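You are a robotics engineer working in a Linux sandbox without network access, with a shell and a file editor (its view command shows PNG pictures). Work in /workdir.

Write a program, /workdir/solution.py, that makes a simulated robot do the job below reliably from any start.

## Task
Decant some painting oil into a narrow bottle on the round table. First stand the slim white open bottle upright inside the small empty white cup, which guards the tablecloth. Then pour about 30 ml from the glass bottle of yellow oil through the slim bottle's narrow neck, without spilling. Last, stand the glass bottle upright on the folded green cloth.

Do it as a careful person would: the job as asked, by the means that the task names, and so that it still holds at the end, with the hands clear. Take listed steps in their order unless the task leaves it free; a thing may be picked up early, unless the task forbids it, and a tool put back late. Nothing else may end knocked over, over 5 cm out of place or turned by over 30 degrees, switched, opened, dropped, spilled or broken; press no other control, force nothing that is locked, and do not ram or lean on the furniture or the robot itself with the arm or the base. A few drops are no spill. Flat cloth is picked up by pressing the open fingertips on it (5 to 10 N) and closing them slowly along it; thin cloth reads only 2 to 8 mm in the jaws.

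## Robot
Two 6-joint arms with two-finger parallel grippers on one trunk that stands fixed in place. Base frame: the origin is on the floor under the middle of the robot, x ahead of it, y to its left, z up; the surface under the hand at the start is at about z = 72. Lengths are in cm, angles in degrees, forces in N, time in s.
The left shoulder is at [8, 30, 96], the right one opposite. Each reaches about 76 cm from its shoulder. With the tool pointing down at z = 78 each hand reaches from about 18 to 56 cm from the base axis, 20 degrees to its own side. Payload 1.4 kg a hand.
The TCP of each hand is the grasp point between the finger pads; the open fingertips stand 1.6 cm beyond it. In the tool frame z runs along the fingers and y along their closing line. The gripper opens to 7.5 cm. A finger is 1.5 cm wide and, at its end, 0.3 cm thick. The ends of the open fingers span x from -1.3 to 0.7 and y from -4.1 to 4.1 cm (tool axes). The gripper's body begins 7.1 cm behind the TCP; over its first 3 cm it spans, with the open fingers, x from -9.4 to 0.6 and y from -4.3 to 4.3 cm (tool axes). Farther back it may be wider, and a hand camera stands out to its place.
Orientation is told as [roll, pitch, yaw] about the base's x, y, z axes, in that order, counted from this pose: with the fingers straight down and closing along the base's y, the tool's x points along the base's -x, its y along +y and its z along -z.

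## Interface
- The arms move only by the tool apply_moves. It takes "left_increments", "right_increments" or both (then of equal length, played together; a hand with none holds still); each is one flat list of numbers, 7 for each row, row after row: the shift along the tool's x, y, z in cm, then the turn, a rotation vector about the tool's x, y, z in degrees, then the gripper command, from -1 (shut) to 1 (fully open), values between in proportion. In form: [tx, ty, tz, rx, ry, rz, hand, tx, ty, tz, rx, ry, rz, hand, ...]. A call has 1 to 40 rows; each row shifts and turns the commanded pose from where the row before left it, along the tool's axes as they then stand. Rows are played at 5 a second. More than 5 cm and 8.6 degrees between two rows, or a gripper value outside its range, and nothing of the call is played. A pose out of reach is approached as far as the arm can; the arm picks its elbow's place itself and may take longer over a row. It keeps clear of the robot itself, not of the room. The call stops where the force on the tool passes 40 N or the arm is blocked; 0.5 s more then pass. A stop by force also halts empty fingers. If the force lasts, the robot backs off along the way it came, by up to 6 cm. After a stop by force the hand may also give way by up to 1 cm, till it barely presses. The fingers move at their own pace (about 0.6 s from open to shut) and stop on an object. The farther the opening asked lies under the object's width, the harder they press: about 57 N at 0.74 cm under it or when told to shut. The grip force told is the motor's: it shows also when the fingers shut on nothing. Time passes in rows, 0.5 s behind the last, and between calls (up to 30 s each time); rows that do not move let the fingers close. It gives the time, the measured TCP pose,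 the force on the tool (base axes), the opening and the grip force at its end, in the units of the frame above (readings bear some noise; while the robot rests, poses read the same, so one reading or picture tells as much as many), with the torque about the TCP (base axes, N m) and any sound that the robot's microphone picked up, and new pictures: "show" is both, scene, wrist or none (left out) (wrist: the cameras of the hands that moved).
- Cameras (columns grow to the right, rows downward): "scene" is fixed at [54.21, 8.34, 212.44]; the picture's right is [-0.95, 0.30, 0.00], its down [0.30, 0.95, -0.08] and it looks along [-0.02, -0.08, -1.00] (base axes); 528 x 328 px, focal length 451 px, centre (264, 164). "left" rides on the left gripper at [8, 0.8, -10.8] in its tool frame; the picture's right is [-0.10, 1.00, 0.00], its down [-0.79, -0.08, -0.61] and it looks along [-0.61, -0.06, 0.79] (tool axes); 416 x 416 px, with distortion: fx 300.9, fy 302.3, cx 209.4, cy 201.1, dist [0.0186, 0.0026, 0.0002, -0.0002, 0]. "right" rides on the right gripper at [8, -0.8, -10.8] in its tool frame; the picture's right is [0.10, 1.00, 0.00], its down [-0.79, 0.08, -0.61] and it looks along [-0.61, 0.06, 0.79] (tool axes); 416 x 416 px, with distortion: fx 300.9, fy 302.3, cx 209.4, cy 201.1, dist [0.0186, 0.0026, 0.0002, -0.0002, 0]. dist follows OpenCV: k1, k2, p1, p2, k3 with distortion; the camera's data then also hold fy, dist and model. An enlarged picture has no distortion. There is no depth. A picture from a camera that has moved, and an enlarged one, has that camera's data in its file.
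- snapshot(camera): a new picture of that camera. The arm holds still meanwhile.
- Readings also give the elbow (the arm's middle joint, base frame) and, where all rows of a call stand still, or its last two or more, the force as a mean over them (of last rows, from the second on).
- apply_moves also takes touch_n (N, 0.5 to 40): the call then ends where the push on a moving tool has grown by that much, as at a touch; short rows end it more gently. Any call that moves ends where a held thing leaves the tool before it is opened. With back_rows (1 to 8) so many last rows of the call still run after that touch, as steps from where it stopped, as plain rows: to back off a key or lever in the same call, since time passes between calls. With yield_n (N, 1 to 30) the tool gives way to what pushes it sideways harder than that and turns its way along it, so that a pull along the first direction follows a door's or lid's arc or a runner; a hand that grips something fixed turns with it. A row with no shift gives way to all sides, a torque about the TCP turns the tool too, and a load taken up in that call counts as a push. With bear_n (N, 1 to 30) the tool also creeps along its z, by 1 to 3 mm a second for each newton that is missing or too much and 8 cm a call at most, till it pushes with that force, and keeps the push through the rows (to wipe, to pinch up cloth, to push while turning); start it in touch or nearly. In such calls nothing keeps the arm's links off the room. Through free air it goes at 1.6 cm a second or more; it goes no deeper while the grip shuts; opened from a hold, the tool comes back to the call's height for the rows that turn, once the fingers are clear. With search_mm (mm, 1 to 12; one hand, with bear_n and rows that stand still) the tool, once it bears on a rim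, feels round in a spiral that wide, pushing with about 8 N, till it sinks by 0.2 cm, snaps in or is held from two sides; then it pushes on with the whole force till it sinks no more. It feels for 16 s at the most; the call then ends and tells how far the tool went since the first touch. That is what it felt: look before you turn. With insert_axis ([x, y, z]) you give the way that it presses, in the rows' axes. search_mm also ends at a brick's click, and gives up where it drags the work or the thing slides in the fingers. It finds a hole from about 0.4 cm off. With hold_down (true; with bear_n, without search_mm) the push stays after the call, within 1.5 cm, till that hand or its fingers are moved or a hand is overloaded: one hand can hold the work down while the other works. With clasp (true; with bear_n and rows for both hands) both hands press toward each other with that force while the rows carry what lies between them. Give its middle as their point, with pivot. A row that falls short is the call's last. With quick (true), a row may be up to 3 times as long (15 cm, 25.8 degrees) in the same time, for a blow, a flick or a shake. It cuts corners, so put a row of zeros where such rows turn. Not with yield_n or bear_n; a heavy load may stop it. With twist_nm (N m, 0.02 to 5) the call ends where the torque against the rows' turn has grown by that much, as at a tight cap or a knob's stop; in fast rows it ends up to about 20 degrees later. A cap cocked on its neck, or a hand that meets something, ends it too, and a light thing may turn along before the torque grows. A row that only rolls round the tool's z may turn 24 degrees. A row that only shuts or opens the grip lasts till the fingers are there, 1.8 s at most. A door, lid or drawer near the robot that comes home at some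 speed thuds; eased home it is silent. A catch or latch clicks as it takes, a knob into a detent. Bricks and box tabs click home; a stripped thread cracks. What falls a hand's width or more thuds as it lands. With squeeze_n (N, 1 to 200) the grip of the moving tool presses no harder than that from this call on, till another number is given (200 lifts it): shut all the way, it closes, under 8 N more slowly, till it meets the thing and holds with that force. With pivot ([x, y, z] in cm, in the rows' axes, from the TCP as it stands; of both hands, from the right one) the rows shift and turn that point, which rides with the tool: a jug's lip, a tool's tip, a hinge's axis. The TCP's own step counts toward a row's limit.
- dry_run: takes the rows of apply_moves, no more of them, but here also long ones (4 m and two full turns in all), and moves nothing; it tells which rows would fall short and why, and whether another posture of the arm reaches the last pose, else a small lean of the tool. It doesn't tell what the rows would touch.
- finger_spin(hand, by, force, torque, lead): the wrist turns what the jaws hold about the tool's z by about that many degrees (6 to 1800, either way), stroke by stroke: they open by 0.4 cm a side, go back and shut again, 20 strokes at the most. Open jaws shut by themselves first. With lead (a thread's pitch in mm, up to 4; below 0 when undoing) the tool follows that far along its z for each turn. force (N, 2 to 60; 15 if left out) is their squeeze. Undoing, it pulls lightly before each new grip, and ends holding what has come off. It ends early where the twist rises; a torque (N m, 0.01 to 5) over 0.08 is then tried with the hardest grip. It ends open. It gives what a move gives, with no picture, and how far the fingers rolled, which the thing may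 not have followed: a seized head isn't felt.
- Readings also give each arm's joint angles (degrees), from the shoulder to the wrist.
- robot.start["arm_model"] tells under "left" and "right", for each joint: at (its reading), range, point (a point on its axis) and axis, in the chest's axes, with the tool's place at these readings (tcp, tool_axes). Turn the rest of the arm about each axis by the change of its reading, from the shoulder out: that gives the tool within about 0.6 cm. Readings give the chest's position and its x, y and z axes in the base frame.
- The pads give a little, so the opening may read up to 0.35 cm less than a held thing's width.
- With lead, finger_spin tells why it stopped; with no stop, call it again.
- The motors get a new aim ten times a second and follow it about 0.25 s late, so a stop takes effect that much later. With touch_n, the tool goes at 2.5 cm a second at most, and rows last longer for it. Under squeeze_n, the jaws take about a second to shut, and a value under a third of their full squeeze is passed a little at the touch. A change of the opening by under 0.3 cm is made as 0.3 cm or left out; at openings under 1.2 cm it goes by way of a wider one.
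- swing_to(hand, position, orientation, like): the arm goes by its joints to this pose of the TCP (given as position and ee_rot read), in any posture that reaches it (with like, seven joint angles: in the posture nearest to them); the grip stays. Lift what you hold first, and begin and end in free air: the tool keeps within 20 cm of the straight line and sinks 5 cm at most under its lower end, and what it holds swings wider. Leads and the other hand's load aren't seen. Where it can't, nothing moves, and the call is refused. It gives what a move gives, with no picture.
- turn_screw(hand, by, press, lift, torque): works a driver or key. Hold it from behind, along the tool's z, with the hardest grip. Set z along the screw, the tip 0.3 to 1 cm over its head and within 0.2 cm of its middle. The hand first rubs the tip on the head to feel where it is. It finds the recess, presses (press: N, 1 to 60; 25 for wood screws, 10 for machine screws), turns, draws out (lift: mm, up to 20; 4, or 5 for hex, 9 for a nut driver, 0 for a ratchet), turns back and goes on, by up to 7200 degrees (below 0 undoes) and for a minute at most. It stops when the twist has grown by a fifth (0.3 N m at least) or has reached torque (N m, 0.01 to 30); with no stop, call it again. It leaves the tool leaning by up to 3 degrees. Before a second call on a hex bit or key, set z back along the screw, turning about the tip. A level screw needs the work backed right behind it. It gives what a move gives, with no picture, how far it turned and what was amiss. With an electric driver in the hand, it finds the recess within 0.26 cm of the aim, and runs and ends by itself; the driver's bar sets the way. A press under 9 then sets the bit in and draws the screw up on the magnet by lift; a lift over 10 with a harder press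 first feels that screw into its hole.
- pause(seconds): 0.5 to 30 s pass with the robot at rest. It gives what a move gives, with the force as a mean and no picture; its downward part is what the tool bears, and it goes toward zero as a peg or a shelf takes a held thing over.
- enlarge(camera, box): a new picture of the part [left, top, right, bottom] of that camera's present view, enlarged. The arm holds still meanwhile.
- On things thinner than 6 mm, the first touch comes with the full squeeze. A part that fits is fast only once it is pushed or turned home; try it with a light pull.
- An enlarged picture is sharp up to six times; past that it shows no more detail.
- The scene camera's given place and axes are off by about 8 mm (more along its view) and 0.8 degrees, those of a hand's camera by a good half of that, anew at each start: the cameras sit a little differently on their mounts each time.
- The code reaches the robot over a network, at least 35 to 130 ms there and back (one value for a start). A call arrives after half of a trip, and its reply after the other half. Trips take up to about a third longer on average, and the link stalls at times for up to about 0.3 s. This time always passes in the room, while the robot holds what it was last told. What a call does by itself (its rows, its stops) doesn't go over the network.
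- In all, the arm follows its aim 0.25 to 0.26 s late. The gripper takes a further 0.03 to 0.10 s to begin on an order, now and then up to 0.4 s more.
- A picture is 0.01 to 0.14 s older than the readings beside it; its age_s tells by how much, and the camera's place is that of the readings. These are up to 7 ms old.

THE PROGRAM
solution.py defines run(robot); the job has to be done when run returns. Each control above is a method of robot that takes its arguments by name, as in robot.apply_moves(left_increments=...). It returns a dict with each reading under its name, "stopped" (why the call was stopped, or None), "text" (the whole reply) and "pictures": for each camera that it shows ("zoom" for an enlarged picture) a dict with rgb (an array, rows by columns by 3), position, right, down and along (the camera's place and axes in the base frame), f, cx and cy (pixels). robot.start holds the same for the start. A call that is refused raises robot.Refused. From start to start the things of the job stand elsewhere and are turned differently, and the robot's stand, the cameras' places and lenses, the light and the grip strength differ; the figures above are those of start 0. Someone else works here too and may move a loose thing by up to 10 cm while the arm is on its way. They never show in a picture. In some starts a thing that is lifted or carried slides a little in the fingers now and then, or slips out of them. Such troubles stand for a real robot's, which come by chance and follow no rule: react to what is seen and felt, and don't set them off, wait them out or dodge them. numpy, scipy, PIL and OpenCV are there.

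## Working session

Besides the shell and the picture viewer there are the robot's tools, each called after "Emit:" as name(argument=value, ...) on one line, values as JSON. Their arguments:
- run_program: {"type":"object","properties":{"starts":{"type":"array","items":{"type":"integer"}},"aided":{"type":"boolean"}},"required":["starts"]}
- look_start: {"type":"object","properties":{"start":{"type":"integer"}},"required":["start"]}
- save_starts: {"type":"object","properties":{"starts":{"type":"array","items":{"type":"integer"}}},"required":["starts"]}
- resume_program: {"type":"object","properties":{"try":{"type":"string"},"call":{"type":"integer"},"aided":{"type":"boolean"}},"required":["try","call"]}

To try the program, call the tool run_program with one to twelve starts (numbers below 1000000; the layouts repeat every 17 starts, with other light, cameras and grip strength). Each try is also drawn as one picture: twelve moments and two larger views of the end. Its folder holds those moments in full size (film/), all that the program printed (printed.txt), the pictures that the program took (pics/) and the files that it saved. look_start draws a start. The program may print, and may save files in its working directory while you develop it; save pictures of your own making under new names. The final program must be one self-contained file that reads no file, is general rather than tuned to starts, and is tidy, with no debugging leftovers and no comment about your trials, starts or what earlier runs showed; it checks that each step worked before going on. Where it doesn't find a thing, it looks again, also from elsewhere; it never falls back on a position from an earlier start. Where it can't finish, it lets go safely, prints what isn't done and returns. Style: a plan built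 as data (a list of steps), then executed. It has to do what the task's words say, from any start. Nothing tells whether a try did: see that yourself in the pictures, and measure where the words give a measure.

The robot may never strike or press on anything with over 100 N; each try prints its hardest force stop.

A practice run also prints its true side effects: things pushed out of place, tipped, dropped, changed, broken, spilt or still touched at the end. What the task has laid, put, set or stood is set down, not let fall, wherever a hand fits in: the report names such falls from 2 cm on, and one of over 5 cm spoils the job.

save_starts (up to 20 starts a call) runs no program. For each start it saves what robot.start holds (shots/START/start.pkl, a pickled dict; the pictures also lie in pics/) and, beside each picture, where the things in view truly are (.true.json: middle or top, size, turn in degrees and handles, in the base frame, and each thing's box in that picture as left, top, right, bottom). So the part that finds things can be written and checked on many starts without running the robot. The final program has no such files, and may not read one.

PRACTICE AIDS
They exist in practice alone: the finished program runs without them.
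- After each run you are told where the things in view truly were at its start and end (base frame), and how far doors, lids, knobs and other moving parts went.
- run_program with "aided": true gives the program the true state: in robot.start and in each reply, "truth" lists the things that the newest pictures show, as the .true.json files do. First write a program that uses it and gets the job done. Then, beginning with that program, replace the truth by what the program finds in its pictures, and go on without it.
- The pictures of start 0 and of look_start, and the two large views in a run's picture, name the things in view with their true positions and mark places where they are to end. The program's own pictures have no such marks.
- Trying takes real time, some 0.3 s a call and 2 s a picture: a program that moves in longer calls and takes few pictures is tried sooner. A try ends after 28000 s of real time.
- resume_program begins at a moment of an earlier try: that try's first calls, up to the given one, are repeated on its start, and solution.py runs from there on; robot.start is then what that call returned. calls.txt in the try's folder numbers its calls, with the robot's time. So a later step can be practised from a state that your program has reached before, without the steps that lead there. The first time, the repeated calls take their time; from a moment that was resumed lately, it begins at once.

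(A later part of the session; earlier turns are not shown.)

```bash
cd /workdir/dev; cat parts/a_geometry.py parts/b_things.py parts/c_vision.py
```

```text
"""Stand the slim bottle in the cup, pour 30 ml of oil into it, stand the oil bottle on the cloth.

Lengths are in cm, angles in degrees and volumes in ml; places are in the robot's base frame.
"""
import math
from collections import Counter
from contextlib import suppress
from dataclasses import dataclass, replace
from itertools import product
from typing import Callable, NamedTuple

import cv2
import numpy as np
from scipy import ndimage
from scipy.spatial.distance import cdist

X, Y, UP = np.eye(3)
TABLE = 72.0
DOSE = 30.0


class Trouble(Exception):
    """Something did not go as it should have."""


class OutOfReach(Trouble):
    """The arm has no posture for what is asked."""


# ---------------------------------------------------------------- geometry

def unit(v):
    return v / (np.linalg.norm(v, axis=-1, keepdims=True) + 1e-12)


def sin(angle):
    return math.sin(math.radians(angle))


def cos(angle):
    return math.cos(math.radians(angle))


def heading(angle):
    return np.array([cos(angle), sin(angle), 0.0])


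def bearing(v):
    return math.degrees(math.atan2(v[1], v[0]))


def elevation(v):
    return math.degrees(math.atan2(v[2], math.hypot(v[0], v[1])))


def apart(a, b):
    """Level distance between places."""
    return np.hypot(a[..., 0] - b[0], a[..., 1] - b[1])


def turn(vector):
    return cv2.Rodrigues(np.radians(np.asarray(vector, float)))[0]


def turn_vector(matrix):
    return np.degrees(cv2.Rodrigues(matrix)[0].ravel())


def ramp(value, low, high):
    return np.clip((value - low) / (high - low), 0, 1)


class Pose:
    """A place p with axes R. A thing's pose has its origin at the foot and z along its axis."""

    def __init__(self, p=(0, 0, 0), R=np.eye(3)):
        self.p, self.R = np.asarray(p, float), R

    def __matmul__(self, other):
        if isinstance(other, Pose):
            return Pose(self @ other.p, self.R @ other.R)
        return self.p + other @ self.R.T

    def inverse(self):
        return Pose(-self.p @ self.R, self.R.T)

    def moved(self, shift):
        return Pose(self.p + shift, self.R)

    def turned(self, vector, pivot):
        R = turn(vector)
        return Pose(pivot + R @ (self.p - pivot), R @ self.R)

    def at(self, height):
        return self.p + height * self.R[:, 2]

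    @property
    def tilt(self):
        return math.degrees(math.acos(np.clip(self.R[2, 2], -1, 1)))

    def angle_to(self, other):
        return np.linalg.norm(turn_vector(self.R.T @ other.R))

    def path_to(self, other, stride, swing):
        """Poses on the straight way to another one, at most stride cm and swing degrees apart."""
        shift, vector = other.p - self.p, turn_vector(self.R.T @ other.R)
        n = int(max(np.linalg.norm(shift) / stride, np.linalg.norm(vector) / swing)) + 1
        return [Pose(self.p + shift * k / n, self.R @ turn(vector * k / n)) for k in range(1, n + 1)]


def backed(pose, distance):
    return pose.moved(-distance * pose.R[:, 2])


def hand_axes(yaw, pitch, roll=0.0):
    """Tool axes with the fingers raised by pitch from straight down, toward the heading yaw."""
    return turn(yaw * UP) @ turn(-pitch * Y) @ turn(roll * X) @ np.diag([-1.0, 1.0, -1.0])


# ---------------------------------------------------------------- shapes

class Side(NamedTuple):
    """The two flanks of a cone's section, from radius r0 at height h0 to r1 at h1."""
    r0: float
    h0: float
    r1: float
    h1: float
    weight: float = 1.0

    def trace(self, eye):
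        n = max(2, round((self.h1 - self.h0) / 0.45))
        share = np.tile((np.arange(n) + 0.5) / n, 2)
        r, h = self.r0 + share * (self.r1 - self.r0), self.h0 + share * (self.h1 - self.h0)
        slope = (self.r1 - self.r0) / (self.h1 - self.h0)
        graze = (r + slope * (eye[:, 2:] - h)) / (np.hypot(eye[:, :1], eye[:, 1:2]) + 1e-6)
        angle = np.arctan2(eye[:, 1:2], eye[:, :1]) + np.repeat([1, -1], n) * np.arccos(np.clip(graze, -1, 1))
        radial = np.stack([np.cos(angle), np.sin(angle), 0 * angle], -1)
        points = r[:, None] * radial + h[:, None] * UP
        along = (UP + slope * radial) * (self.h1 - self.h0) / n
        return points, along, radial - slope * UP, self.weight * (np.abs(graze) < 1)


class Ring(NamedTuple):
    """A circle: the 'top' or 'foot' edge of a solid, the 'upper' or 'lower' edge of a band,
    the edge of a 'hole', or a 'flat' circle."""
    r: float
    h: float
    kind: str
    weight: float = 1.0

    def trace(self, eye):
        n = 36
        angle = np.arange(n) * 2 * np.pi / n
        radial = np.stack([np.cos(angle), np.sin(angle), 0 * angle], -1)
        facing = eye @ radial.T > self.r
        far = np.hypot(eye[:, :1], eye[:, 1:2]) + 1e-6
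        rise = np.repeat((eye[:, 2:] - self.h) / far, n, 1)
        seen, outward = {
            "top": (facing != (rise > 0), radial + UP),
            "foot": (facing == (rise > 0), radial - UP),
            "upper": (facing, UP),
            "lower": (facing, -UP),
            "hole": (rise > np.minimum(0.3, far / 70), -radial),
            "flat": (rise > 0, radial),
        }[self.kind]
        along = np.cross(UP, radial) * 2 * np.pi * self.r / n
        spread = np.zeros((len(eye), n, 1))
        return spread + self.r * radial + self.h * UP, spread + along, spread + outward, self.weight * seen


class Crease(NamedTuple):
    """A straight edge, with a direction that leads out of the body."""
    start: tuple
    end: tuple
    outward: tuple

    def trace(self, eye):
        n = 12
        along = np.subtract(self.end, self.start) / n
        spread = np.zeros((len(eye), n, 1))
        points = spread + self.start + (np.arange(n)[:, None] + 0.5) * along
        return points, spread + along, spread + self.outward, np.ones((len(eye), n))


class Shape(NamedTuple):
    """Edges, and the profile (radius, height) of the body that may lie before or behind them."""
    edges: tuple
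    profile: tuple = ()

    def outline(self, eye):
        """For eyes in the thing's own frame: points on the edges, their outward normals square
        to the line of sight, and the visible length of edge that each point stands for."""
        traces = []
        for edge in self.edges:
            points, along, outward, weight = edge.trace(eye)
            across = np.cross(unit(points - eye[:, None]), along)
            normals = unit(across) * np.sign(np.sum(across * outward, -1, keepdims=True))
            length = weight * np.linalg.norm(across, axis=-1)
            if self.profile and getattr(edge, "kind", "") != "hole":
                length = length * self._misses_body(eye[:, None], points + 0.1 * normals - eye[:, None])
            traces.append((points, normals, length))
        return (np.concatenate(part, 1) for part in zip(*traces))

    def _misses_body(self, eye, rays):
        radii, heights = zip(*self.profile)
        nearest = -np.sum(eye[..., :2] * rays[..., :2], -1) / (np.sum(rays[..., :2] ** 2, -1) + 1e-9)
        clear = True
        for share in [nearest] + [(h - eye[..., 2]) / (rays[..., 2] + 1e-9) for h in heights]:
            x, y, h = np.moveaxis(eye + share[..., None] * rays, -1, 0)
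            clear = clear & (np.hypot(x, y) > np.interp(h.round(4), heights, radii, left=-1, right=-1))
        return clear


class Cue(NamedTuple):
    """A colour map is high at depths inside a shape's outline and lower, by full, at beyond outside it."""
    colour: str
    shape: Shape
    depths: tuple
    beyond: float = None
    full: float = 1.0


# ---------------------------------------------------------------- the things

@dataclass(frozen=True, eq=False)
class Thing:
    """A round thing: cues to search it by, the score that counts as found, and a shape to measure it by."""
    name: str
    radius: float
    height: float
    cues: tuple
    enough: float
    shape: Shape = None
    colours: tuple = ("light",)
    mass: float = 0.0
    squeeze: float = 0.0
    grip_height: float = 0.0


SLIM_HEIGHT, OIL_HEIGHT, COLLAR_HEIGHT = 15.0, 14.3, 12.1
CUP_FLOOR, CUP_PLAY = 0.4, 1.3      # the floor's height, and the room around the slim bottle's foot on it
SLIM_PROFILE = ((1.42, 0.05), (1.47, 7.5), (1.47, 10.0), (1.47, 12.0), (1.06, 13.0), (1.06, SLIM_HEIGHT))
SLIM_HOLE = (Ring(0.93, SLIM_HEIGHT, "hole"),)
SLIM_UPPER = (Side(1.5, 7.5, 1.48, 12.0), Ring(1.47, 12.0, "top"), Side(1.47, 12.0, 1.06, 13.0),
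              Side(1.06, 13.0, 1.06, SLIM_HEIGHT), Ring(1.06, SLIM_HEIGHT, "top"))
SLIM_WHOLE = (Ring(1.42, 0.05, "foot"), Side(1.48, 0.2, 1.5, 7.5)) + SLIM_UPPER
SLIM_TOP = Shape((Side(1.06, 14.0, 1.06, SLIM_HEIGHT), Ring(1.06, SLIM_HEIGHT, "top")), SLIM_PROFILE[-2:])
SLIM_FLANKS = Shape((Side(1.48, 0.5, 1.5, 8.0),))
CUP_SHAPE = Shape((Ring(2.85, 0.05, "foot"), Side(2.9, 0.2, 3.65, 7.0), Ring(3.65, 7.0, "top")),
                  ((2.85, 0.05), (3.65, 7.0)))
RIM_SHAPE = Shape((Side(3.38, 4.5, 3.65, 7.0), Ring(3.65, 7.0, "top")), ((1.8, 0.0), (1.8, 20.0)))
COLLAR_EDGE = (Ring(1.48, 11.82, "foot"), Ring(1.48, 12.35, "top", 0.5))
COLLAR_BAND = (Ring(1.48, 11.82, "lower"), Ring(1.24, 12.45, "upper"))
COLLAR_RINGS = (Ring(1.48, 11.82, "foot"), Ring(1.48, 12.35, "top"), Ring(1.255, 12.45, "hole"))
COLLAR_FLANK = Shape((Ring(1.48, 11.82, "lower"), Side(1.48, 11.82, 1.48, 12.35), Ring(1.24, 12.45, "upper", 0.5)))
LABEL = (Ring(2.9, 1.6, "lower"), Side(2.9, 1.6, 2.9, 7.4), Ring(2.9, 7.4, "upper"))
OIL_BODY = Shape((Ring(2.75, 0.4, "foot"), Side(2.85, 0.4, 2.85, 7.6), Ring(2.8, 7.6, "top")),
                 ((2.75, 0.4), (2.8, 7.6)))

SLIM = Thing("slim bottle", 1.5, SLIM_HEIGHT,
             (Cue("white", Shape(SLIM_WHOLE, SLIM_PROFILE), (0.5,), 0.6),
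              Cue("light", Shape(SLIM_HOLE), (0.15,), 0.6, 0.06)),
             0.5, Shape(SLIM_WHOLE + SLIM_HOLE, SLIM_PROFILE), ("light", "warm"),
             mass=0.02, squeeze=20, grip_height=10.2)
NECK = Thing("slim bottle's neck", 1.5, SLIM_HEIGHT,
             (Cue("white", Shape(SLIM_UPPER, SLIM_PROFILE), (0.4,), 0.4),
              Cue("light", Shape(SLIM_HOLE), (0.08,), 0.3, 0.1)),
             0.2, Shape(SLIM_UPPER + SLIM_HOLE, SLIM_PROFILE), ("light", "warm"))
MOUTH = Thing("slim bottle's mouth", 1.5, SLIM_HEIGHT,
              (Cue("solid", SLIM_TOP, (0.3,), 0.3), Cue("light", Shape(SLIM_HOLE), (0.08,), 0.3, 0.1)),
              1.0, NECK.shape, NECK.colours)
KNOWN_MOUTH = replace(MOUTH, enough=0.4)
TIP = Thing("slim bottle's top edge", 1.5, SLIM_HEIGHT,
            (Cue("dark", SLIM_TOP._replace(edges=SLIM_TOP.edges[1:]), (0.1,), 0.1, 0.1),), 0.5)
SHADED = Thing("slim bottle between the fingers", 1.5, SLIM_HEIGHT,
               (Cue("white", SLIM_FLANKS, (0.25,), 0.25), *TIP.cues), 0.5, SLIM.shape, SLIM.colours)
CUP = Thing("cup", 3.7, 7.0, (Cue("white", CUP_SHAPE, (0.4, 0.8, 2.0), 0.6),), 0.5, CUP_SHAPE)
RIM = Thing("cup's rim", 3.7, 7.0, (Cue("white", RIM_SHAPE, (0.15,), 0.4),), 0.8, RIM_SHAPE)
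OIL = Thing("oil bottle", 2.9, OIL_HEIGHT,
            (Cue("solid", OIL_BODY, (0.6,), 0.7),
             Cue("oil", Shape((Ring(2.0, 7.5, "top"), Ring(2.0, 7.5, "foot"))), (0.0,), None, 0.5),
             Cue("light", Shape(COLLAR_EDGE), (0.12,), 0.4, 0.2)),
            0.3, Shape(COLLAR_EDGE + COLLAR_BAND[1:] + tuple(edge._replace(weight=0.4) for edge in LABEL)),
            mass=0.32, squeeze=200, grip_height=7.1)
LABELLED = Thing("oil bottle under the hand", 2.9, OIL_HEIGHT,
                 (Cue("solid", Shape((Side(2.85, 0.4, 2.85, 5.0),)), (0.3,), 0.3),
                  Cue("light", Shape(LABEL[::2]), (0.15,), 0.15, 0.1)),
                 0.5, Shape(LABEL + COLLAR_EDGE[:1] + (Side(2.87, 7.4, 2.87, 8.5),)), ("light", "warm"))
COLLAR = Thing("oil bottle's collar", 2.9, OIL_HEIGHT,
               tuple(Cue("light", Shape(edges), (0.08,), 0.08, 0.1) for edges in (COLLAR_RINGS[:2], COLLAR_RINGS[2:])),
               0.25, Shape(COLLAR_RINGS))
BAND = Thing("oil bottle's collar", 2.9, OIL_HEIGHT,
             (Cue("grey", Shape(COLLAR_BAND), (0.1, 0.25)), Cue("matte", COLLAR_FLANK, (0.07,), 0.07, 0.25)),
             0.8, COLLAR_FLANK, ("matte",))
CLOTH = Thing("green cloth", 11.0, 2.1,
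              (Cue("green", Shape(tuple(Ring(r, 2.1, "flat") for r in (4, 7, 8))), (0.0,)),), 0.45)
CYLINDERS = {SLIM: ((1.5, SLIM_HEIGHT),), CUP: ((3.7, 7.0),), OIL: ((2.9, 10.8), (1.5, OIL_HEIGHT)), CLOTH: ()}
FINGER_EDGES = Shape(tuple(edge for s in (1, -1) for edge in (
    Crease((0.7, 4.09 * s, 0.0), (0.7, 5.25 * s, -3.5), (0, s, 0)),
    Crease((-1.3, 3.75 * s, 0.6), (-4.7, 4.09 * s, -2.0), (0, -s, 0)))))
FINGERS = Thing("hand's fingers", 0.0, 0.0,
                (Cue("dark", FINGER_EDGES, (0.12,), 0.12, 0.1),), 0.5, FINGER_EDGES, ("dark",))


# ---------------------------------------------------------------- pictures

class Sighting(NamedTuple):
    """seen is the pose as the camera has it; place is the foot's position with the camera's lean
    taken out; quality is the share of the outline that lies on edges."""
    seen: Pose
    place: np.ndarray
    quality: float


class View:
    """A picture with its camera and the colour maps that things are told by."""

    def __init__(self, picture, correction=Pose()):
        self.eye = correction @ np.array(picture["position"], float)
        self.axes = np.array([picture["right"], picture["down"], picture["along"]], float) @ correction.R.T
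        self.focal = np.array([picture["f"], picture.get("fy", picture["f"])])
        self.centre = np.array([picture["cx"], picture["cy"]]) - 0.5
        self.bulge = picture.get("dist", (0.0,))[0]
        rgb = cv2.GaussianBlur(np.asarray(picture["rgb"], np.float32), (0, 0), 0.7) + 6
        r, g, b = cv2.split(rgb)
        self.size = np.array(r.shape[::-1])
        low, high = np.minimum(np.minimum(r, g), b), np.maximum(np.maximum(r, g), b)
        cyan = (g + b - 2 * r) / (g + b + 2 * r)
        tablecloth = (cyan > 0.17) & (b > g)
        tint, shade = ((np.median(cyan[tablecloth]), np.median(r[tablecloth])) if tablecloth.mean() > 0.02
                       else (0.3, 60.0))
        solid = 1 - ramp(cyan / tint, 0.4, 0.7)
        white = ramp(low / shade, 1.05, 1.55) * ramp(low / high, 0.55, 0.7) * solid
        light = np.sqrt(low / 255)
        disc = cv2.getStructuringElement(cv2.MORPH_ELLIPSE, (9, 9))
        matte = cv2.morphologyEx(light * (1 - 0.5 * ramp(high, 225, 245)), cv2.MORPH_OPEN, disc)
        self.maps = {
            "light": light,
            "red": np.sqrt(r / 255),
            "matte": matte,
            "grey": ramp(low / high, 0.65, 0.8) * ramp(matte, 0.5, 0.62),
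            "dark": 1 - np.sqrt(high / 255),
            "solid": solid,
            "white": white,
            "oil": ramp((g - b) / (g + b), -0.06, 0.02) * (1 - white) * solid,
            "warm": 0.5 * (r - b) / (r + b + 20),
            "green": ramp((g - np.maximum(r, b)) / g, 0.1, 0.22) - (1 - solid) * (b > g),
        }

    def project(self, points):
        local = (points - self.eye) @ self.axes.T
        xy = local[..., :2] / np.maximum(local[..., 2:], 0.1)
        return self.centre + self.focal * xy * (1 + self.bulge * np.sum(xy * xy, -1, keepdims=True))

    def frame(self, point, half):
        """The box of pixels that shows half cm around a place."""
        size = round(2 * half * self.focal[0] / np.linalg.norm(point - self.eye))
        corner = np.clip(np.round(self.project(point) - size / 2), 0, self.size - size)
        return [int(v) for v in (*corner, *(corner + size))]

    def sample(self, image, points):
        """The image's values at these places; nan outside the picture."""
        uv = self.project(points)
        return ndimage.map_coordinates(image, [uv[..., 1], uv[..., 0]], order=1, cval=np.nan)

    def match(self, thing, feet, R=np.eye(3)):
        """How well (0 to 1) the thing would explain the picture with its foot at each of these places."""
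        cell = np.linalg.norm(self.eye - feet.mean(0)) / 25
        eyes, index = np.unique(np.round((self.eye - feet) @ R / cell), axis=0, return_inverse=True)
        scores = np.ones(len(feet))
        for cue in thing.cues:
            live = scores >= 0.3 * scores.max()
            outline = tuple(cue.shape.outline(cell * eyes))
            points, normals, length = (part[:, outline[2].any(0)][index[live]] for part in outline)
            points, normals = feet[live, None] + points @ R.T, normals @ R.T
            value = np.mean([self.sample(self.maps[cue.colour], points - d * normals) for d in cue.depths], 0)
            if cue.beyond is not None:
                value -= self.sample(self.maps[cue.colour], points + cue.beyond * normals)
            whole, shown = length.sum(1), np.sum(length * np.isfinite(value), 1)
            mean = np.nansum(length * np.clip(value / cue.full, -0.5, 1), 1) / np.maximum(shown, 0.7 * whole + 1)
            scores[live] *= np.where(whole > 0, np.maximum(mean, 0.1), cue is not thing.cues[0])
            scores[~live] = 0
        return scores

    def locate(self, thing, expected, pivot, spread, *axes):
        """Measure a thing from where it is expected and from the best matches on a grid around there."""
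        shifts = grid(np.zeros(3), *axes)
        scores = self.match(thing, expected.p + shifts, expected.R)
        top, reach = scores.max(), 1.5 * max(step for _, _, step in axes)
        across = np.cross(shifts, unit(expected.at(10) - self.eye))
        best = self.fit(thing.shape, expected, pivot, spread, reach, 0.0, thing.colours)
        merit = best.quality - 0.05
        for handicap in (0.0, 0.05, 0.1, 0.1):
            k = scores.argmax()
            if scores[k] > 0.7 * top and merit < 0.97 - handicap:
                found = self.fit(thing.shape, expected, pivot, spread, reach, shifts[k], thing.colours)
                if found.quality - handicap > merit:
                    best, merit = found, found.quality - handicap
                scores[np.linalg.norm(across - across[k], axis=1) < reach] = 0
        if best.quality < (0.55 if top > 0.3 * thing.enough else 0.8):
            raise Trouble(f"the {thing.name} is not where it was expected")
        return best

    def fit(self, shape, expected, pivot, spread, reach, shift=0.0, colours=("light",)):
        """Pull an outline onto the picture's edges. The pose may shift from the expected one
        and lean about pivot; spread holds the likely size of each (x, y, z, lean)."""
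        axis = np.concatenate([np.zeros(3), expected.R[:, 2]])
        prior = np.diag(np.array([*spread, spread[3], spread[3]], float) ** -2) + 1e4 * np.outer(axis, axis)
        state = np.concatenate([np.zeros(3) + shift, np.zeros(3)])
        pixel = np.linalg.norm(expected.at(10) - self.eye) / self.focal[0]
        fine = max(0.06, 1.5 * pixel)
        for span in np.geomspace(max(reach, 2 * fine), 2 * fine, 6):
            pose = expected.moved(state[:3]).turned(state[3:], pivot)
            points, normals, length = (a[0] for a in shape.outline((pose.inverse() @ self.eye)[None]))
            points, normals = pose @ points, normals @ pose.R.T
            images = [cv2.GaussianBlur(self.maps[colour], (0, 0), max(0.5, span / pixel / 10)) for colour in colours]
            gaps, strength = self._nearest_edges(images, points, normals, span)
            shown = np.sum(length * np.isfinite(gaps))
            gaps = np.nan_to_num(gaps)
            slopes = np.hstack([normals, np.radians(np.cross(points - pivot, normals))])
            change = np.zeros(6)
            for _ in range(6):
                agree = 1 / (1 + ((gaps - slopes @ change) / (0.3 * span)) ** 2) ** 2
                weighted = slopes.T * length * strength * agree / (0.5 * fine) ** 2
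                change = np.linalg.solve(weighted @ slopes + prior, weighted @ gaps - prior @ state)
            state += change
        close = np.abs(gaps - slopes @ change) < fine
        quality = np.sum(length * strength * close) / max(shown, 0.4 * length.sum(), 1e-6)
        return Sighting(expected.moved(state[:3]).turned(state[3:], pivot), expected.p + state[:3], quality)

    def _nearest_edges(self, images, points, normals, span):
        """Along each normal: how far off one of the images falls most steeply, and how clearly (0 to 1)."""
        steps = np.linspace(-1.25, 1.25, 31) * span
        values = np.array([self.sample(image, points[:, None] + steps[:, None] * normals[:, None]) for image in images])
        fall = np.nan_to_num(values[..., :-4] - values[..., 4:])
        contrast, fall = np.abs(fall).max(0), np.maximum(fall, -0.35 * fall).max(0)
        steps, rows = steps[2:-2], np.arange(len(points))
        peak = (fall[:, 1:-1] >= fall[:, :-2]) & (fall[:, 1:-1] > fall[:, 2:])
        merit = peak * np.sqrt(fall[:, 1:-1]) * np.exp(-0.5 * (steps[1:-1] / (0.8 * span)) ** 2)
        k = merit.argmax(1) + 1
        before, top, after = fall[rows, k - 1], fall[rows, k], fall[rows, k + 1]
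        nudge = np.clip(0.5 * (after - before) / (2 * top - before - after + 1e-9), -0.5, 0.5)
        gaps = np.where(np.isfinite(values[0]).all(1), steps[k] + nudge * (steps[1] - steps[0]), np.nan)
        return gaps, ramp(contrast[rows, k], 0.008, 0.04) * (merit.max(1) > 0) * np.isfinite(gaps)


def grid(centre, *axes):
    """Places around centre; each axis is (direction, half width, step)."""
    places = np.array(centre, float)[None]
    for direction, half, step in axes:
        n = round(half / step)
        places = (places[:, None] + np.arange(-n, n + 1)[:, None] * step * direction).reshape(-1, 3)
    return places


def box(half, half_up, step):
    """The axes of a grid that lies square to the table."""
    return (X, half, step), (Y, half, step), (UP, half_up, step)
```

```bash
cd /workdir/dev; cat parts/d_arm.py parts/e_table.py
```

```text
# ---------------------------------------------------------------- the arms

OPEN, SHUT = 1.0, -1.0
CAMERA_SLANT = 37.7     # the hand camera looks this far across the fingers' direction


def hand_spheres(half_opening):
    """Rows of x, y, z and radius in the tool frame that cover the gripper and its camera."""
    finger = ((-0.3, 0.2, 1, 0.9), (-1.2, 0.6, -1.3, 1.4), (-0.8, 1.3, -4.5, 1.7), (-4, 1, -3.5, 1.6),
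              (-8.2, 1.4, -6, 1.7), (-4.5, 1.4, -6, 1.7), (-0.8, 1.4, -6, 1.7))
    return np.array([(x, s * (half_opening + y), z, r) for x, y, z, r in finger for s in (1, -1)]
                    + [(x, y, -8, 1.7) for x, y in product((-0.9, -4.5, -8), (-2.9, 0, 2.9))]
                    + [(-4.9, 0, -11, 3.1), (-4.9, 0, -14.5, 3.1), (1, 0, -12.5, 1), (4.5, 0, -12.5, 1),
                       (9.2, 0, -12.4, 2)])


class Link:
    """Passes calls on to the robot and keeps its newest readings."""

    def __init__(self, robot):
        self.robot, self.readings = robot, dict(robot.start)

    def call(self, control, **arguments):
        reply = getattr(self.robot, control)(**arguments)
        self.readings.update(reply)
        return reply


class Arm:
    """An arm with its hand camera. Its moves allow for the joints' give and friction."""

    LOW = np.array([-140, -88, 2, -88, -88, -118.0])
    HIGH = np.array([140, 118, 175, 88, 88, 118.0])
    STIFFNESS = np.array([80, 80, 80, 10, 10, 10.0])                # N m per radian
    FRICTION = np.array([0.17, 0.65, 0.42, 0.43, 0.23, 0.22])       # as the lag that it causes
    FRICTION_PER_KG = np.array([0.45, 1.6, 0.5, 1.7, 0.25, 0.1])

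    def __init__(self, link, side):
        self.link, self.side = link, side
        model, chest = link.readings["arm_model"][side], link.readings["chest position"]
        points, last_axis = np.add(model["point"], chest), np.array(model["axis"][6])
        wrist = points[6] + last_axis * ((points[5] - points[6]) @ last_axis)
        links = np.array([points[3] - points[1], points[4] - points[3], wrist - points[4]])
        self.base = np.array([points[0, 0], points[0, 1], points[1, 2]])
        self.offset = apart(points[0], points[1])
        self.lengths = np.linalg.norm(links, axis=1)
        self.crook = 90 - elevation(links[1]) - model["at"][1] - model["at"][3]
        self.wrist = np.array(model["tool_axes"]) @ (wrist - chest - model["tcp"])
        self.bend = Pose()                  # from the tool as read to the tool as its camera finds it
        self.mount = Pose()                 # how far the camera sits off its given place
        self.trim = np.zeros((2, 6))        # learnt corrections for joints that turn back, and forth
        self.grip, self.held, self.grasp, self.mass, self.width = OPEN, None, None, 0.0, 0.0
        self.astray = False                 # the held thing was last not seen where it should be
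        self.command, self.aim = self.reading, self.joints(self.reading)
        picture = link.readings["pictures"][side]
        with suppress(Trouble):
            fingers = View(picture).locate(FINGERS, self.pose, self.pose.p, (0.8, 0.8, 0.8, 0.3), *box(1.6, 1.6, 0.2))
            self.mount = Pose((self.pose.p - fingers.place) @ self.pose.R)
        self.lens = self.mount @ (self.pose.inverse() @ np.array(picture["position"]))

    @property
    def reading(self):
        roll, pitch, yaw = self.link.readings[f"{self.side}_ee_rot"]
        return Pose(self.link.readings[f"{self.side}_position"], hand_axes(yaw, -pitch, roll))

    @property
    def opening(self):
        return self.link.readings[f"{self.side}_opening"]

    @property
    def pose(self):
        return self.reading @ self.bend

    @property
    def load(self):
        """The pose of what the hand holds."""
        return self.pose @ self.grasp

    @property
    def slid(self):
        """Whether the fingers have slid up to the held bottle's shoulder, or it has swung round in them."""
        if not self.held:
            return False
        high = self.grasp.inverse().p[2] > self.held.grip_height + 1.4
        return high or self.astray or self.opening < self.width - 0.16

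    def chain(self, q):
        """The places of the shoulder, the elbow and the two wrist joints, and the tool's pose as read."""
        out = heading(q[0])
        across = np.array([-out[1], out[0], 0.0])
        slopes = np.radians(np.cumsum(q[1:4]) + [0, self.crook, 0])[:, None]
        links = np.sin(slopes) * out + np.cos(slopes) * UP
        points = np.cumsum([self.base + self.offset * out, *(self.lengths[:, None] * links)], 0)
        x = np.cos(slopes[2]) * out - np.sin(slopes[2]) * UP
        R = np.stack([x, across, links[2]], 1) @ turn(-q[4] * X) @ turn(q[5] * UP)
        return points, Pose(points[3] - R @ self.wrist, R)

    def pose_at(self, q):
        return self.chain(q)[1] @ self.bend

    def joints(self, pose):
        """The joint angles for a pose; for one out of reach, the elbow's falls below its range."""
        pose = pose @ self.bend.inverse()
        wrist = pose @ self.wrist - self.base
        out = heading(bearing(wrist))
        x, y, z = np.array([out, [-out[1], out[0], 0.0], UP]) @ pose.R
        slope = math.degrees(math.atan2(x[2], z[2])) % 360
        upper, fore, hand = self.lengths
        far, high = wrist @ out - self.offset - hand * sin(slope), wrist[2] - hand * cos(slope)
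        stretch = (far ** 2 + high ** 2 - upper ** 2 - fore ** 2) / (2 * upper * fore)
        fold = math.degrees(math.acos(np.clip(stretch, -1, 1)))
        shoulder = math.degrees(math.atan2(far, high) - math.atan2(fore * sin(fold), upper + fore * cos(fold)))
        elbow = fold - self.crook if fold > 0 else -20
        return np.array([bearing(wrist), shoulder, elbow, slope - shoulder - elbow,
                         math.degrees(math.asin(np.clip(y[2], -1, 1))), math.degrees(math.atan2(y[0], y[1]))])

    def slack(self, q):
        """How far, as an angle, the joints are from their limits and the elbow from straight."""
        return min((q - self.LOW).min(), (self.HIGH - q).min(), 0.5 * (q[2] + self.crook - 12))

    def spheres(self, q):
        """Rows of x, y, z and radius that cover the arm and what it holds."""
        points, pose = self.chain(q)
        pose = pose @ self.bend
        hand = hand_spheres(self.opening / 2)
        limbs = [points[i] + (points[i + 1] - points[i]) * k / 4 for i in (0, 1) for k in range(1, 5)] + [points[3]]
        rows = [np.column_stack([pose @ hand[:, :3], hand[:, 3]]), [(*p, 4.0) for p in limbs]]
        if self.held:
            r, load = self.held.radius, pose @ self.grasp
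            rows.append([(*load.at(h), r) for h in np.linspace(r / 2, self.held.height - r, 7)])
        return np.vstack(rows)

    def aiming(self, eye, target, dip, aside=0.0):
        """The pose that puts the camera at eye, with the target dip degrees below its axis and aside of it."""
        way = target - eye
        swerve = math.degrees(math.asin(min(0.9, max(-0.9, sin(aside) / cos(elevation(way))))))
        slope = elevation([apart(target, eye) * cos(swerve), 0, way[2]])
        R = hand_axes(bearing(way) + swerve, slope + dip + 90 - CAMERA_SLANT)
        return Pose(eye - R @ self.lens, R)

    def holding(self, foot):
        """The nearest pose that has the held thing upright with its foot at this place."""
        pose = self.pose_at(self.aim)
        load = pose @ self.grasp
        return pose.turned(np.degrees(np.cross(load.R[:, 2], UP)), load.p).moved(foot - load.p)

    def view(self, frame=None):
        """A new picture from the hand's camera, or of a part of it enlarged."""
        if frame is None:
            picture = self.link.call("snapshot", camera=self.side)["pictures"][self.side]
        else:
            picture = self.link.call("enlarge", camera=self.side, box=frame)["pictures"]["zoom"]
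        return View(picture, self.pose @ self.mount @ self.reading.inverse())

    def level_by(self, upright):
        """Take the lean that the camera finds in an upright thing to be the hand's own."""
        self.bend = Pose(R=self.reading.R.T @ upright.R.T @ self.pose.R)

    def line(self, goal, stride=1.2, swing=3.0, learn=True):
        self.follow([self.joints(pose) for pose in self.pose_at(self.aim).path_to(goal, stride, swing)], learn)

    def follow(self, path, learn=True):
        """Pass through these joint angles, leading each joint by what sag and friction take from it."""
        if min(map(self.slack, path)) < min(-3, self.slack(self.aim) - 1):
            raise Trouble(f"the {self.side} hand's way is out of reach")
        for part in np.array_split(np.array(path), math.ceil(len(path) / 32)):
            last, way, commands = self.joints(self.pose), np.zeros(6), []
            for q in part:
                moving = np.abs(q - last) > 0.05
                way, last = np.where(moving, np.sign(q - last), way), np.where(moving, q, last)
                commands.append(self._lead(q, way))
            self.aim = part[-1]
            self._play(commands + [commands[-1], self._lead(self.aim)])
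        if learn:
            miss = np.clip(self.aim - self.joints(self.pose), -1, 1) * (way != 0)
            self.trim = np.clip(self.trim + miss * np.where([way < 0, way > 0], 0.6, 0.3), -2.5, 2.5)

    def back_off(self):
        """Leave what is between the fingers, upward and back as far as the arm can."""
        start = self.pose_at(self.aim)
        for back, up in ((3, 8), (6, 5), (10, 0), (0, 8), (3, 3), (5, 0)):
            goal = backed(start, back).moved(up * UP)
            if self.slack(self.joints(goal)) > 0:
                self.line(goal)
                return

    def close_on(self, thing, pose):
        self.grip = SHUT
        self._play([self.command] * 7, squeeze_n=thing.squeeze)
        if abs(self.opening - 2 * thing.radius) > 0.5:
            raise Trouble(f"the fingers missed the {thing.name}")
        self.held, self.mass, self.width, self.astray = thing, thing.mass, self.opening, False
        self.hold_at(pose)

    def hold_at(self, pose):
        """Note where the held thing is, its x axis turned toward the hand."""
        grasp = self.pose.inverse() @ pose
        axis = unit(grasp.R[:, 2] * [1, 0, 1])
        toward = unit(axis * axis[2] - UP)
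        self.grasp = Pose(grasp.at(10) - 10 * axis, np.stack([toward, np.cross(axis, toward), axis], 1))

    def lower(self, drop):
        """Go down by about drop, and on in small steps until the held thing rests on something."""
        start = self.pose_at(self.aim)
        self.line(start.moved((1.2 - drop) * UP), 0.8)
        for beyond in np.arange(-0.8, 4.5, 0.4):
            before = self.pose.p[2]
            self.line(start.moved(-(drop + beyond) * UP), 0.2, learn=False)
            height = self.pose.p[2]
            if height - self.pose_at(self.aim).p[2] > 0.7 and before - height < 0.15:
                self.mass = 0.0
                self.follow([self.joints(start.moved((height - start.p[2]) * UP))] * 3, learn=False)
                return
        raise Trouble(f"the {self.held.name} did not come to rest")

    def release(self):
        self.grip, self.held, self.mass = OPEN, None, 0.0
        self._play([self.command] * 5)

    def _sag(self, q):
        """The angles by which the joints give under the load."""
        if not self.mass:
            return np.zeros(6)
        centre = self.bend @ self.grasp.at(0.4 * self.held.height)
        rise = [(self.chain(q + d)[1] @ centre - self.chain(q - d)[1] @ centre)[2] for d in np.eye(6) / 2]
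        return np.degrees(9.81 * self.mass * np.degrees(rise) / 100 / self.STIFFNESS)

    def _lead(self, q, way=None):
        """The command that brings the joints to q, each turning back (-1) or forth (1). With no way it is
        one that just holds them there, friction helping the loaded ones, so the arm does not count as blocked."""
        friction, sag, trim = self.FRICTION + self.mass * self.FRICTION_PER_KG, self._sag(q), self.trim
        if way is None:
            way, trim = -np.clip(sag / 2.2, -1, 1), np.sort(trim, 0)
        q = q + sag + way * friction + ((1 - way) * trim[0] + (1 + way) * trim[1]) / 2
        return self.chain(np.clip(q, self.LOW + 0.3, self.HIGH - 0.3))[1]

    def _play(self, commands, **options):
        rows = []
        for command in commands:
            for pose in self.command.path_to(command, 4.8, 8.3):
                step, self.command = self.command.inverse() @ pose, pose
                rows.append([*step.p, *turn_vector(step.R), self.grip])
        for first in range(0, len(rows), 40):
            increments = [float(value) for row in rows[first:first + 40] for value in row]
            reply = self.link.call("apply_moves", **{f"{self.side}_increments": increments}, show="none", **options)
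            trouble = reply["stopped"] or ""
            if self.held and (self.opening < 0.7 * self.held.radius or "left the tool" in trouble):
                trouble, self.held, self.mass = f"the {self.held.name} slipped out", None, 0.0
            if trouble:
                self.aim = self.joints(self.pose)
                if reply["stopped"]:
                    self.command = self.chain(self.aim + 0.7 * self._sag(self.aim))[1]
                raise Trouble(trouble)


# ---------------------------------------------------------------- the table: finding things and ways

class Table:
    """Knows where things stand, and moves the arms among them."""

    CENTRE = np.array([55.0, 2.0, TABLE])

    def __init__(self, robot):
        self.link = Link(robot)
        self.arms = self.left, self.right = Arm(self.link, "left"), Arm(self.link, "right")
        self.places = {}
        self.spots = {}             # where the scene camera last had each thing
        self.misses = {}            # from such a spot to where a hand found the thing
        self.offset = np.zeros(3)   # the one of these that the places go by
        self.marks = {}             # how well each thing matched when it was first found
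        self.views = {}             # the overview in which each thing was last found
        self.doubts = []            # places where a close look did not confirm a thing
        self.unsure = set()
        self.nested = False         # the slim bottle is in the cup
        self.overview = View(robot.start["pictures"]["scene"])

    def note(self, thing, place):
        if thing is CUP and self.nested:
            self.places[SLIM] = self.places[SLIM] + place - self.places[CUP]
        self.places[thing] = place
        self.unsure.discard(thing)

    def loose(self):
        """The things that stand on the table by themselves."""
        away = [arm.held for arm in self.arms] + [SLIM] * self.nested
        return [thing for thing in (OIL, CUP, SLIM, CLOTH) if thing not in away]

    def missing(self):
        return [thing for thing in self.loose() if thing not in self.places or thing in self.unsure]

    def survey(self):
        """Search the whole table for the missing things, from one view after another."""
        feet = grid(self.CENTRE, (X, 27, 0.5), (Y, 38, 0.5))
        for view, offset in self._overviews():
            for thing in self.missing():
                score, place = self._search(view, thing, feet, offset)
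                if score > thing.enough:
                    self._spot(thing, place, view)
                    self.marks.setdefault(thing, score)
            if not self.missing():
                return
        raise Trouble(f"the {self.missing()[0].name} is not to be seen")

    def watch(self):
        """Follow things that have been moved, as far as the scene camera shows them."""
        view = self.scene()
        for thing in self.loose():
            feet = grid([*(self.places[thing] - self.offset)[:2], TABLE], (X, 12, 0.5), (Y, 12, 0.5))
            score, place = self._search(view, thing, feet, self.offset)
            if score > max(thing.enough, 0.85 * self.marks[thing]):
                self._spot(thing, place, view)

    def anchor(self, thing):
        """A hand has measured this thing from close by: learn from it how far the scene camera is off."""
        miss = (self.places[thing] - self.spots[thing]) * [1, 1, 0]
        if np.linalg.norm(miss) < 4.5:
            self.misses[thing] = miss
            self.go_by(miss, thing)

    def go_by(self, offset, measured=None):
        for thing in set(self.loose()) - {measured}:
            self.note(thing, self.places[thing] + offset - self.offset)
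        self.offset = offset

    def shifted(self, thing, place):
        """A hand has brought a thing to a new place."""
        self.places[thing], self.spots[thing] = place, place - self.offset

    def _spot(self, thing, place, view):
        self.note(thing, place)
        self.spots[thing], self.views[thing] = place - self.offset, view

    def scene(self):
        return View(self.link.call("snapshot", camera="scene")["pictures"]["scene"])

    def _search(self, view, thing, feet, offset):
        """The best match among these places, those that a close look has not confirmed counting less."""
        scores, places, trust = view.match(thing, feet), feet + offset, np.ones(len(feet))
        for other in set(self.loose()) - set(self.missing()) - {thing}:
            if CLOTH not in (thing, other):
                scores[apart(places, self.places[other]) < 4.0] = 0
        for doubted, place in self.doubts:
            if doubted is thing and thing in self.unsure:
                trust[apart(places, place) < 4.5] *= 0.85
        best = np.argmax(scores + (scores > thing.enough) * trust * 10 * scores)
        return scores[best], places[best]

    def _overviews(self):
        yield self.scene(), self.offset
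        free = [arm for arm in self.arms if not arm.held]
        for arm in free:
            self.park(arm)
        yield self.scene(), self.offset
        for arm in free:
            self.take_viewpoint(arm, self.CENTRE, 48, 50, dip=8)
            view = arm.view()
            self.park(arm)
            yield view, np.zeros(3)

    def free_spots(self, place):
        """Pairs of a penalty and a spot of bare tablecloth near a place."""
        for spot in grid([*place[:2], TABLE], (X, 9, 3), (Y, 9, 3)):
            patch = grid(spot - self.offset, (X, 4, 0.5), (Y, 4, 0.5))
            covered = np.mean(self.overview.sample(self.overview.maps["solid"], patch))
            if covered < 0.05 and apart(spot, self.places[CLOTH]) > 15:
                yield 0.2 + apart(spot, place) / 15, spot

    def sight(self, arm, thing, half, half_up=2.5, lean=3.0, guise=None, view=None):
        """Measure a standing thing (or its guise) with a hand's camera, in a box around where it is thought to be."""
        view, expected = view or arm.view(), Pose(self.places[thing])
        spread, axes = (half, half, min(0.8, 1.5 * half_up), lean), box(half, half_up, min(0.5, half / 6))
        try:
            sighting = view.locate(guise or thing, expected, arm.pose.p, spread, *axes)
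        except Trouble:
            self.doubts.append((thing, expected.p))
            self.unsure.add(thing)
            raise
        self.note(thing, sighting.place)
        self.anchor(thing)
        return sighting

    def inspect(self, arm, thing, distance=31, rise=35, dip=10):
        """Take a close look at a thing, following it if it is moved."""
        for _ in range(4):
            before = self.places[thing]
            self.take_viewpoint(arm, before + 0.55 * thing.height * UP, distance, rise, dip, subject=(thing,))
            self.watch()
            expected = self.places[thing]
            if apart(expected, before) > 4.5:
                continue
            view = arm.view()
            try:
                sighting = self.sight(arm, thing, 4.5, view=view)
            except Trouble:
                sighting = self.sight(arm, thing, 13, view=view)
            if apart(sighting.place, expected) < 5:
                arm.level_by(sighting.seen)
                return
        raise Trouble(f"the {thing.name} does not stay in place")

    def room(self, arm, spheres, spare=()):
        """The least distance from these spheres to the table, the things not spared and the other arm."""
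        centres, radii = spheres[:, :3], spheres[:, 3]
        gaps = [centres[:, 2] - TABLE]
        for thing, place in self.places.items():
            for radius, height in () if thing in spare else CYLINDERS[thing]:
                out, over = apart(centres, place) - radius, centres[:, 2] - TABLE - height
                gaps.append(np.where(out > 0, np.hypot(out, np.maximum(over, 0)), np.maximum(out, over)))
        other = self.left if arm is self.right else self.right
        body = other.spheres(other.aim)
        gaps.append((cdist(centres, body[:, :3]) - body[:, 3]).min(1) - 1.5)
        return (np.min(gaps, 0) - radii).min()

    def hidden(self, arm, eye, target, width, subject):
        """How far anything but the subject reaches into a line of sight of this half width."""
        line = [(*(target + share * (eye - target)), width) for share in np.linspace(0.3, 0.8, 5)]
        return max(0.0, -self.room(arm, np.array(line), subject))

    def choose(self, arm, options, purpose, spare=()):
        """Of options (penalty, poses, result), the result whose poses leave the arm most slack and room."""
        ranked = []
        for penalty, poses, result in options:
            joints = [arm.joints(pose) for pose in poses]
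            slack = min(map(arm.slack, joints))
            if slack > 0:
                ranked.append((min(slack, 12) / 12 - penalty, joints, result))
        best, choice = -math.inf, None
        for worth, joints, result in sorted(ranked, key=lambda entry: -entry[0]):
            if worth > best:
                room = min(self.room(arm, arm.spheres(q), spare) for q in joints)
                worth -= 2 * max(0, 1 - room / 3) + 2 * max(0, 1 - room / 1.5)
                if room > 0.2 and worth > best:
                    best, choice = worth, result
        if choice is None:
            raise OutOfReach(f"the {arm.side} hand cannot get into place to {purpose}")
        return choice

    def take_viewpoint(self, arm, target, distance, rise, dip, subject=()):
        """Bring a camera to look at target from about this distance and angle above it, past what the hand holds."""
        def options():
            home = bearing(arm.base - target)
            for swerve, farther, higher in product(range(-40, 41, 10), (0, 4, -3, 8, 14), (0, 10, 20, -7)):
                way = cos(rise + higher) * heading(home + swerve) + sin(rise + higher) * UP
                hidden = self.hidden(arm, target + 28 * way, target, 4.0, subject)
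                for aside in (-21, 21) if arm.held else (0,):
                    pose = arm.aiming(target + (distance + farther) * way, target, dip, aside)
                    yield abs(swerve + aside) / 200 + abs(farther) / 25 + abs(higher) / 40 + hidden / 3, [pose], pose

        self.travel(arm, self.choose(arm, options(), "look"))

    def park(self, arm):
        self.travel(arm, Pose(arm.base * [0, 1.1, 0] + [31, 0, TABLE + 27], hand_axes(0, 0)))

    def travel(self, arm, goal):
        """Go to a pose by the way, direct or raised or drawn in, that keeps best clear of everything."""
        def detours(pose):
            inward = heading(bearing(arm.base - pose.p))
            shifts = (7 * UP, 14 * UP, 10 * inward, 9 * inward + 9 * UP, -10 * pose.R[:, 2])
            joints = [arm.joints(pose.moved(shift)) for shift in shifts]
            return [[]] + [[q] for q in joints if arm.slack(q) > 0]

        def rooms(route):
            return np.array([self.room(arm, arm.spheres(q)) for q in joint_path(route, 4.0)])

        def carelessness(route):
            """The open oil bottle is carried low, and never tilted much more than it has to be."""
            loads = [arm.pose_at(q) @ arm.grasp for q in joint_path(route, 4.0)]
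            if max(load.tilt for load in loads) > max(50, arm.load.tilt, (goal @ arm.grasp).tilt) + 3:
                return math.inf
            return 0.6 * sum(max(0.0, load.p[2] - TABLE - 9) for load in loads)

        def cost(route):
            return np.sum(np.maximum(5 - rooms(route), 0) ** 3 + 0.5) + (carelessness(route) if arm.held is OIL else 0)

        end = arm.joints(goal)
        if np.abs(end - arm.aim).max() < 0.5:
            return
        ways = product(detours(arm.pose_at(arm.aim)), detours(goal))
        routes = [[arm.aim, *first, *last, end] for first, last in ways]
        route = routes[0] if cost(routes[0]) < 30 else min(routes, key=cost)
        gaps = rooms(route)
        if cost(route) == math.inf or gaps.min() < min(0, gaps[0], gaps[-1]) - 0.3:
            raise Trouble(f"the {arm.side} hand finds no free way")
        path = joint_path(route, 2.0 if arm.held else 3.5, eased=True)
        arm.follow(path)
        if np.linalg.norm(arm.pose.p - goal.p) > 2.2:
            arm.follow(path[::-1], learn=False)
            raise Trouble(f"the {arm.side} hand is held up on its way")


def joint_path(route, step, eased=False):
    """Joint angles along a route, about step degrees apart; eased, it starts and ends slowly."""
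    marks = np.cumsum([0] + [np.max(np.abs(b - a) * [1, 1, 1, 0.7, 0.7, 0.5]) for a, b in zip(route, route[1:])])
    shares = np.linspace(0, 1, int(marks[-1] / step * (1.4 if eased else 1)) + 3)
    if eased:
        shares = (1 - np.cos(np.pi * shares)) / 2
    return np.transpose([np.interp(shares * marks[-1], marks, joint) for joint in np.transpose(route)])
```

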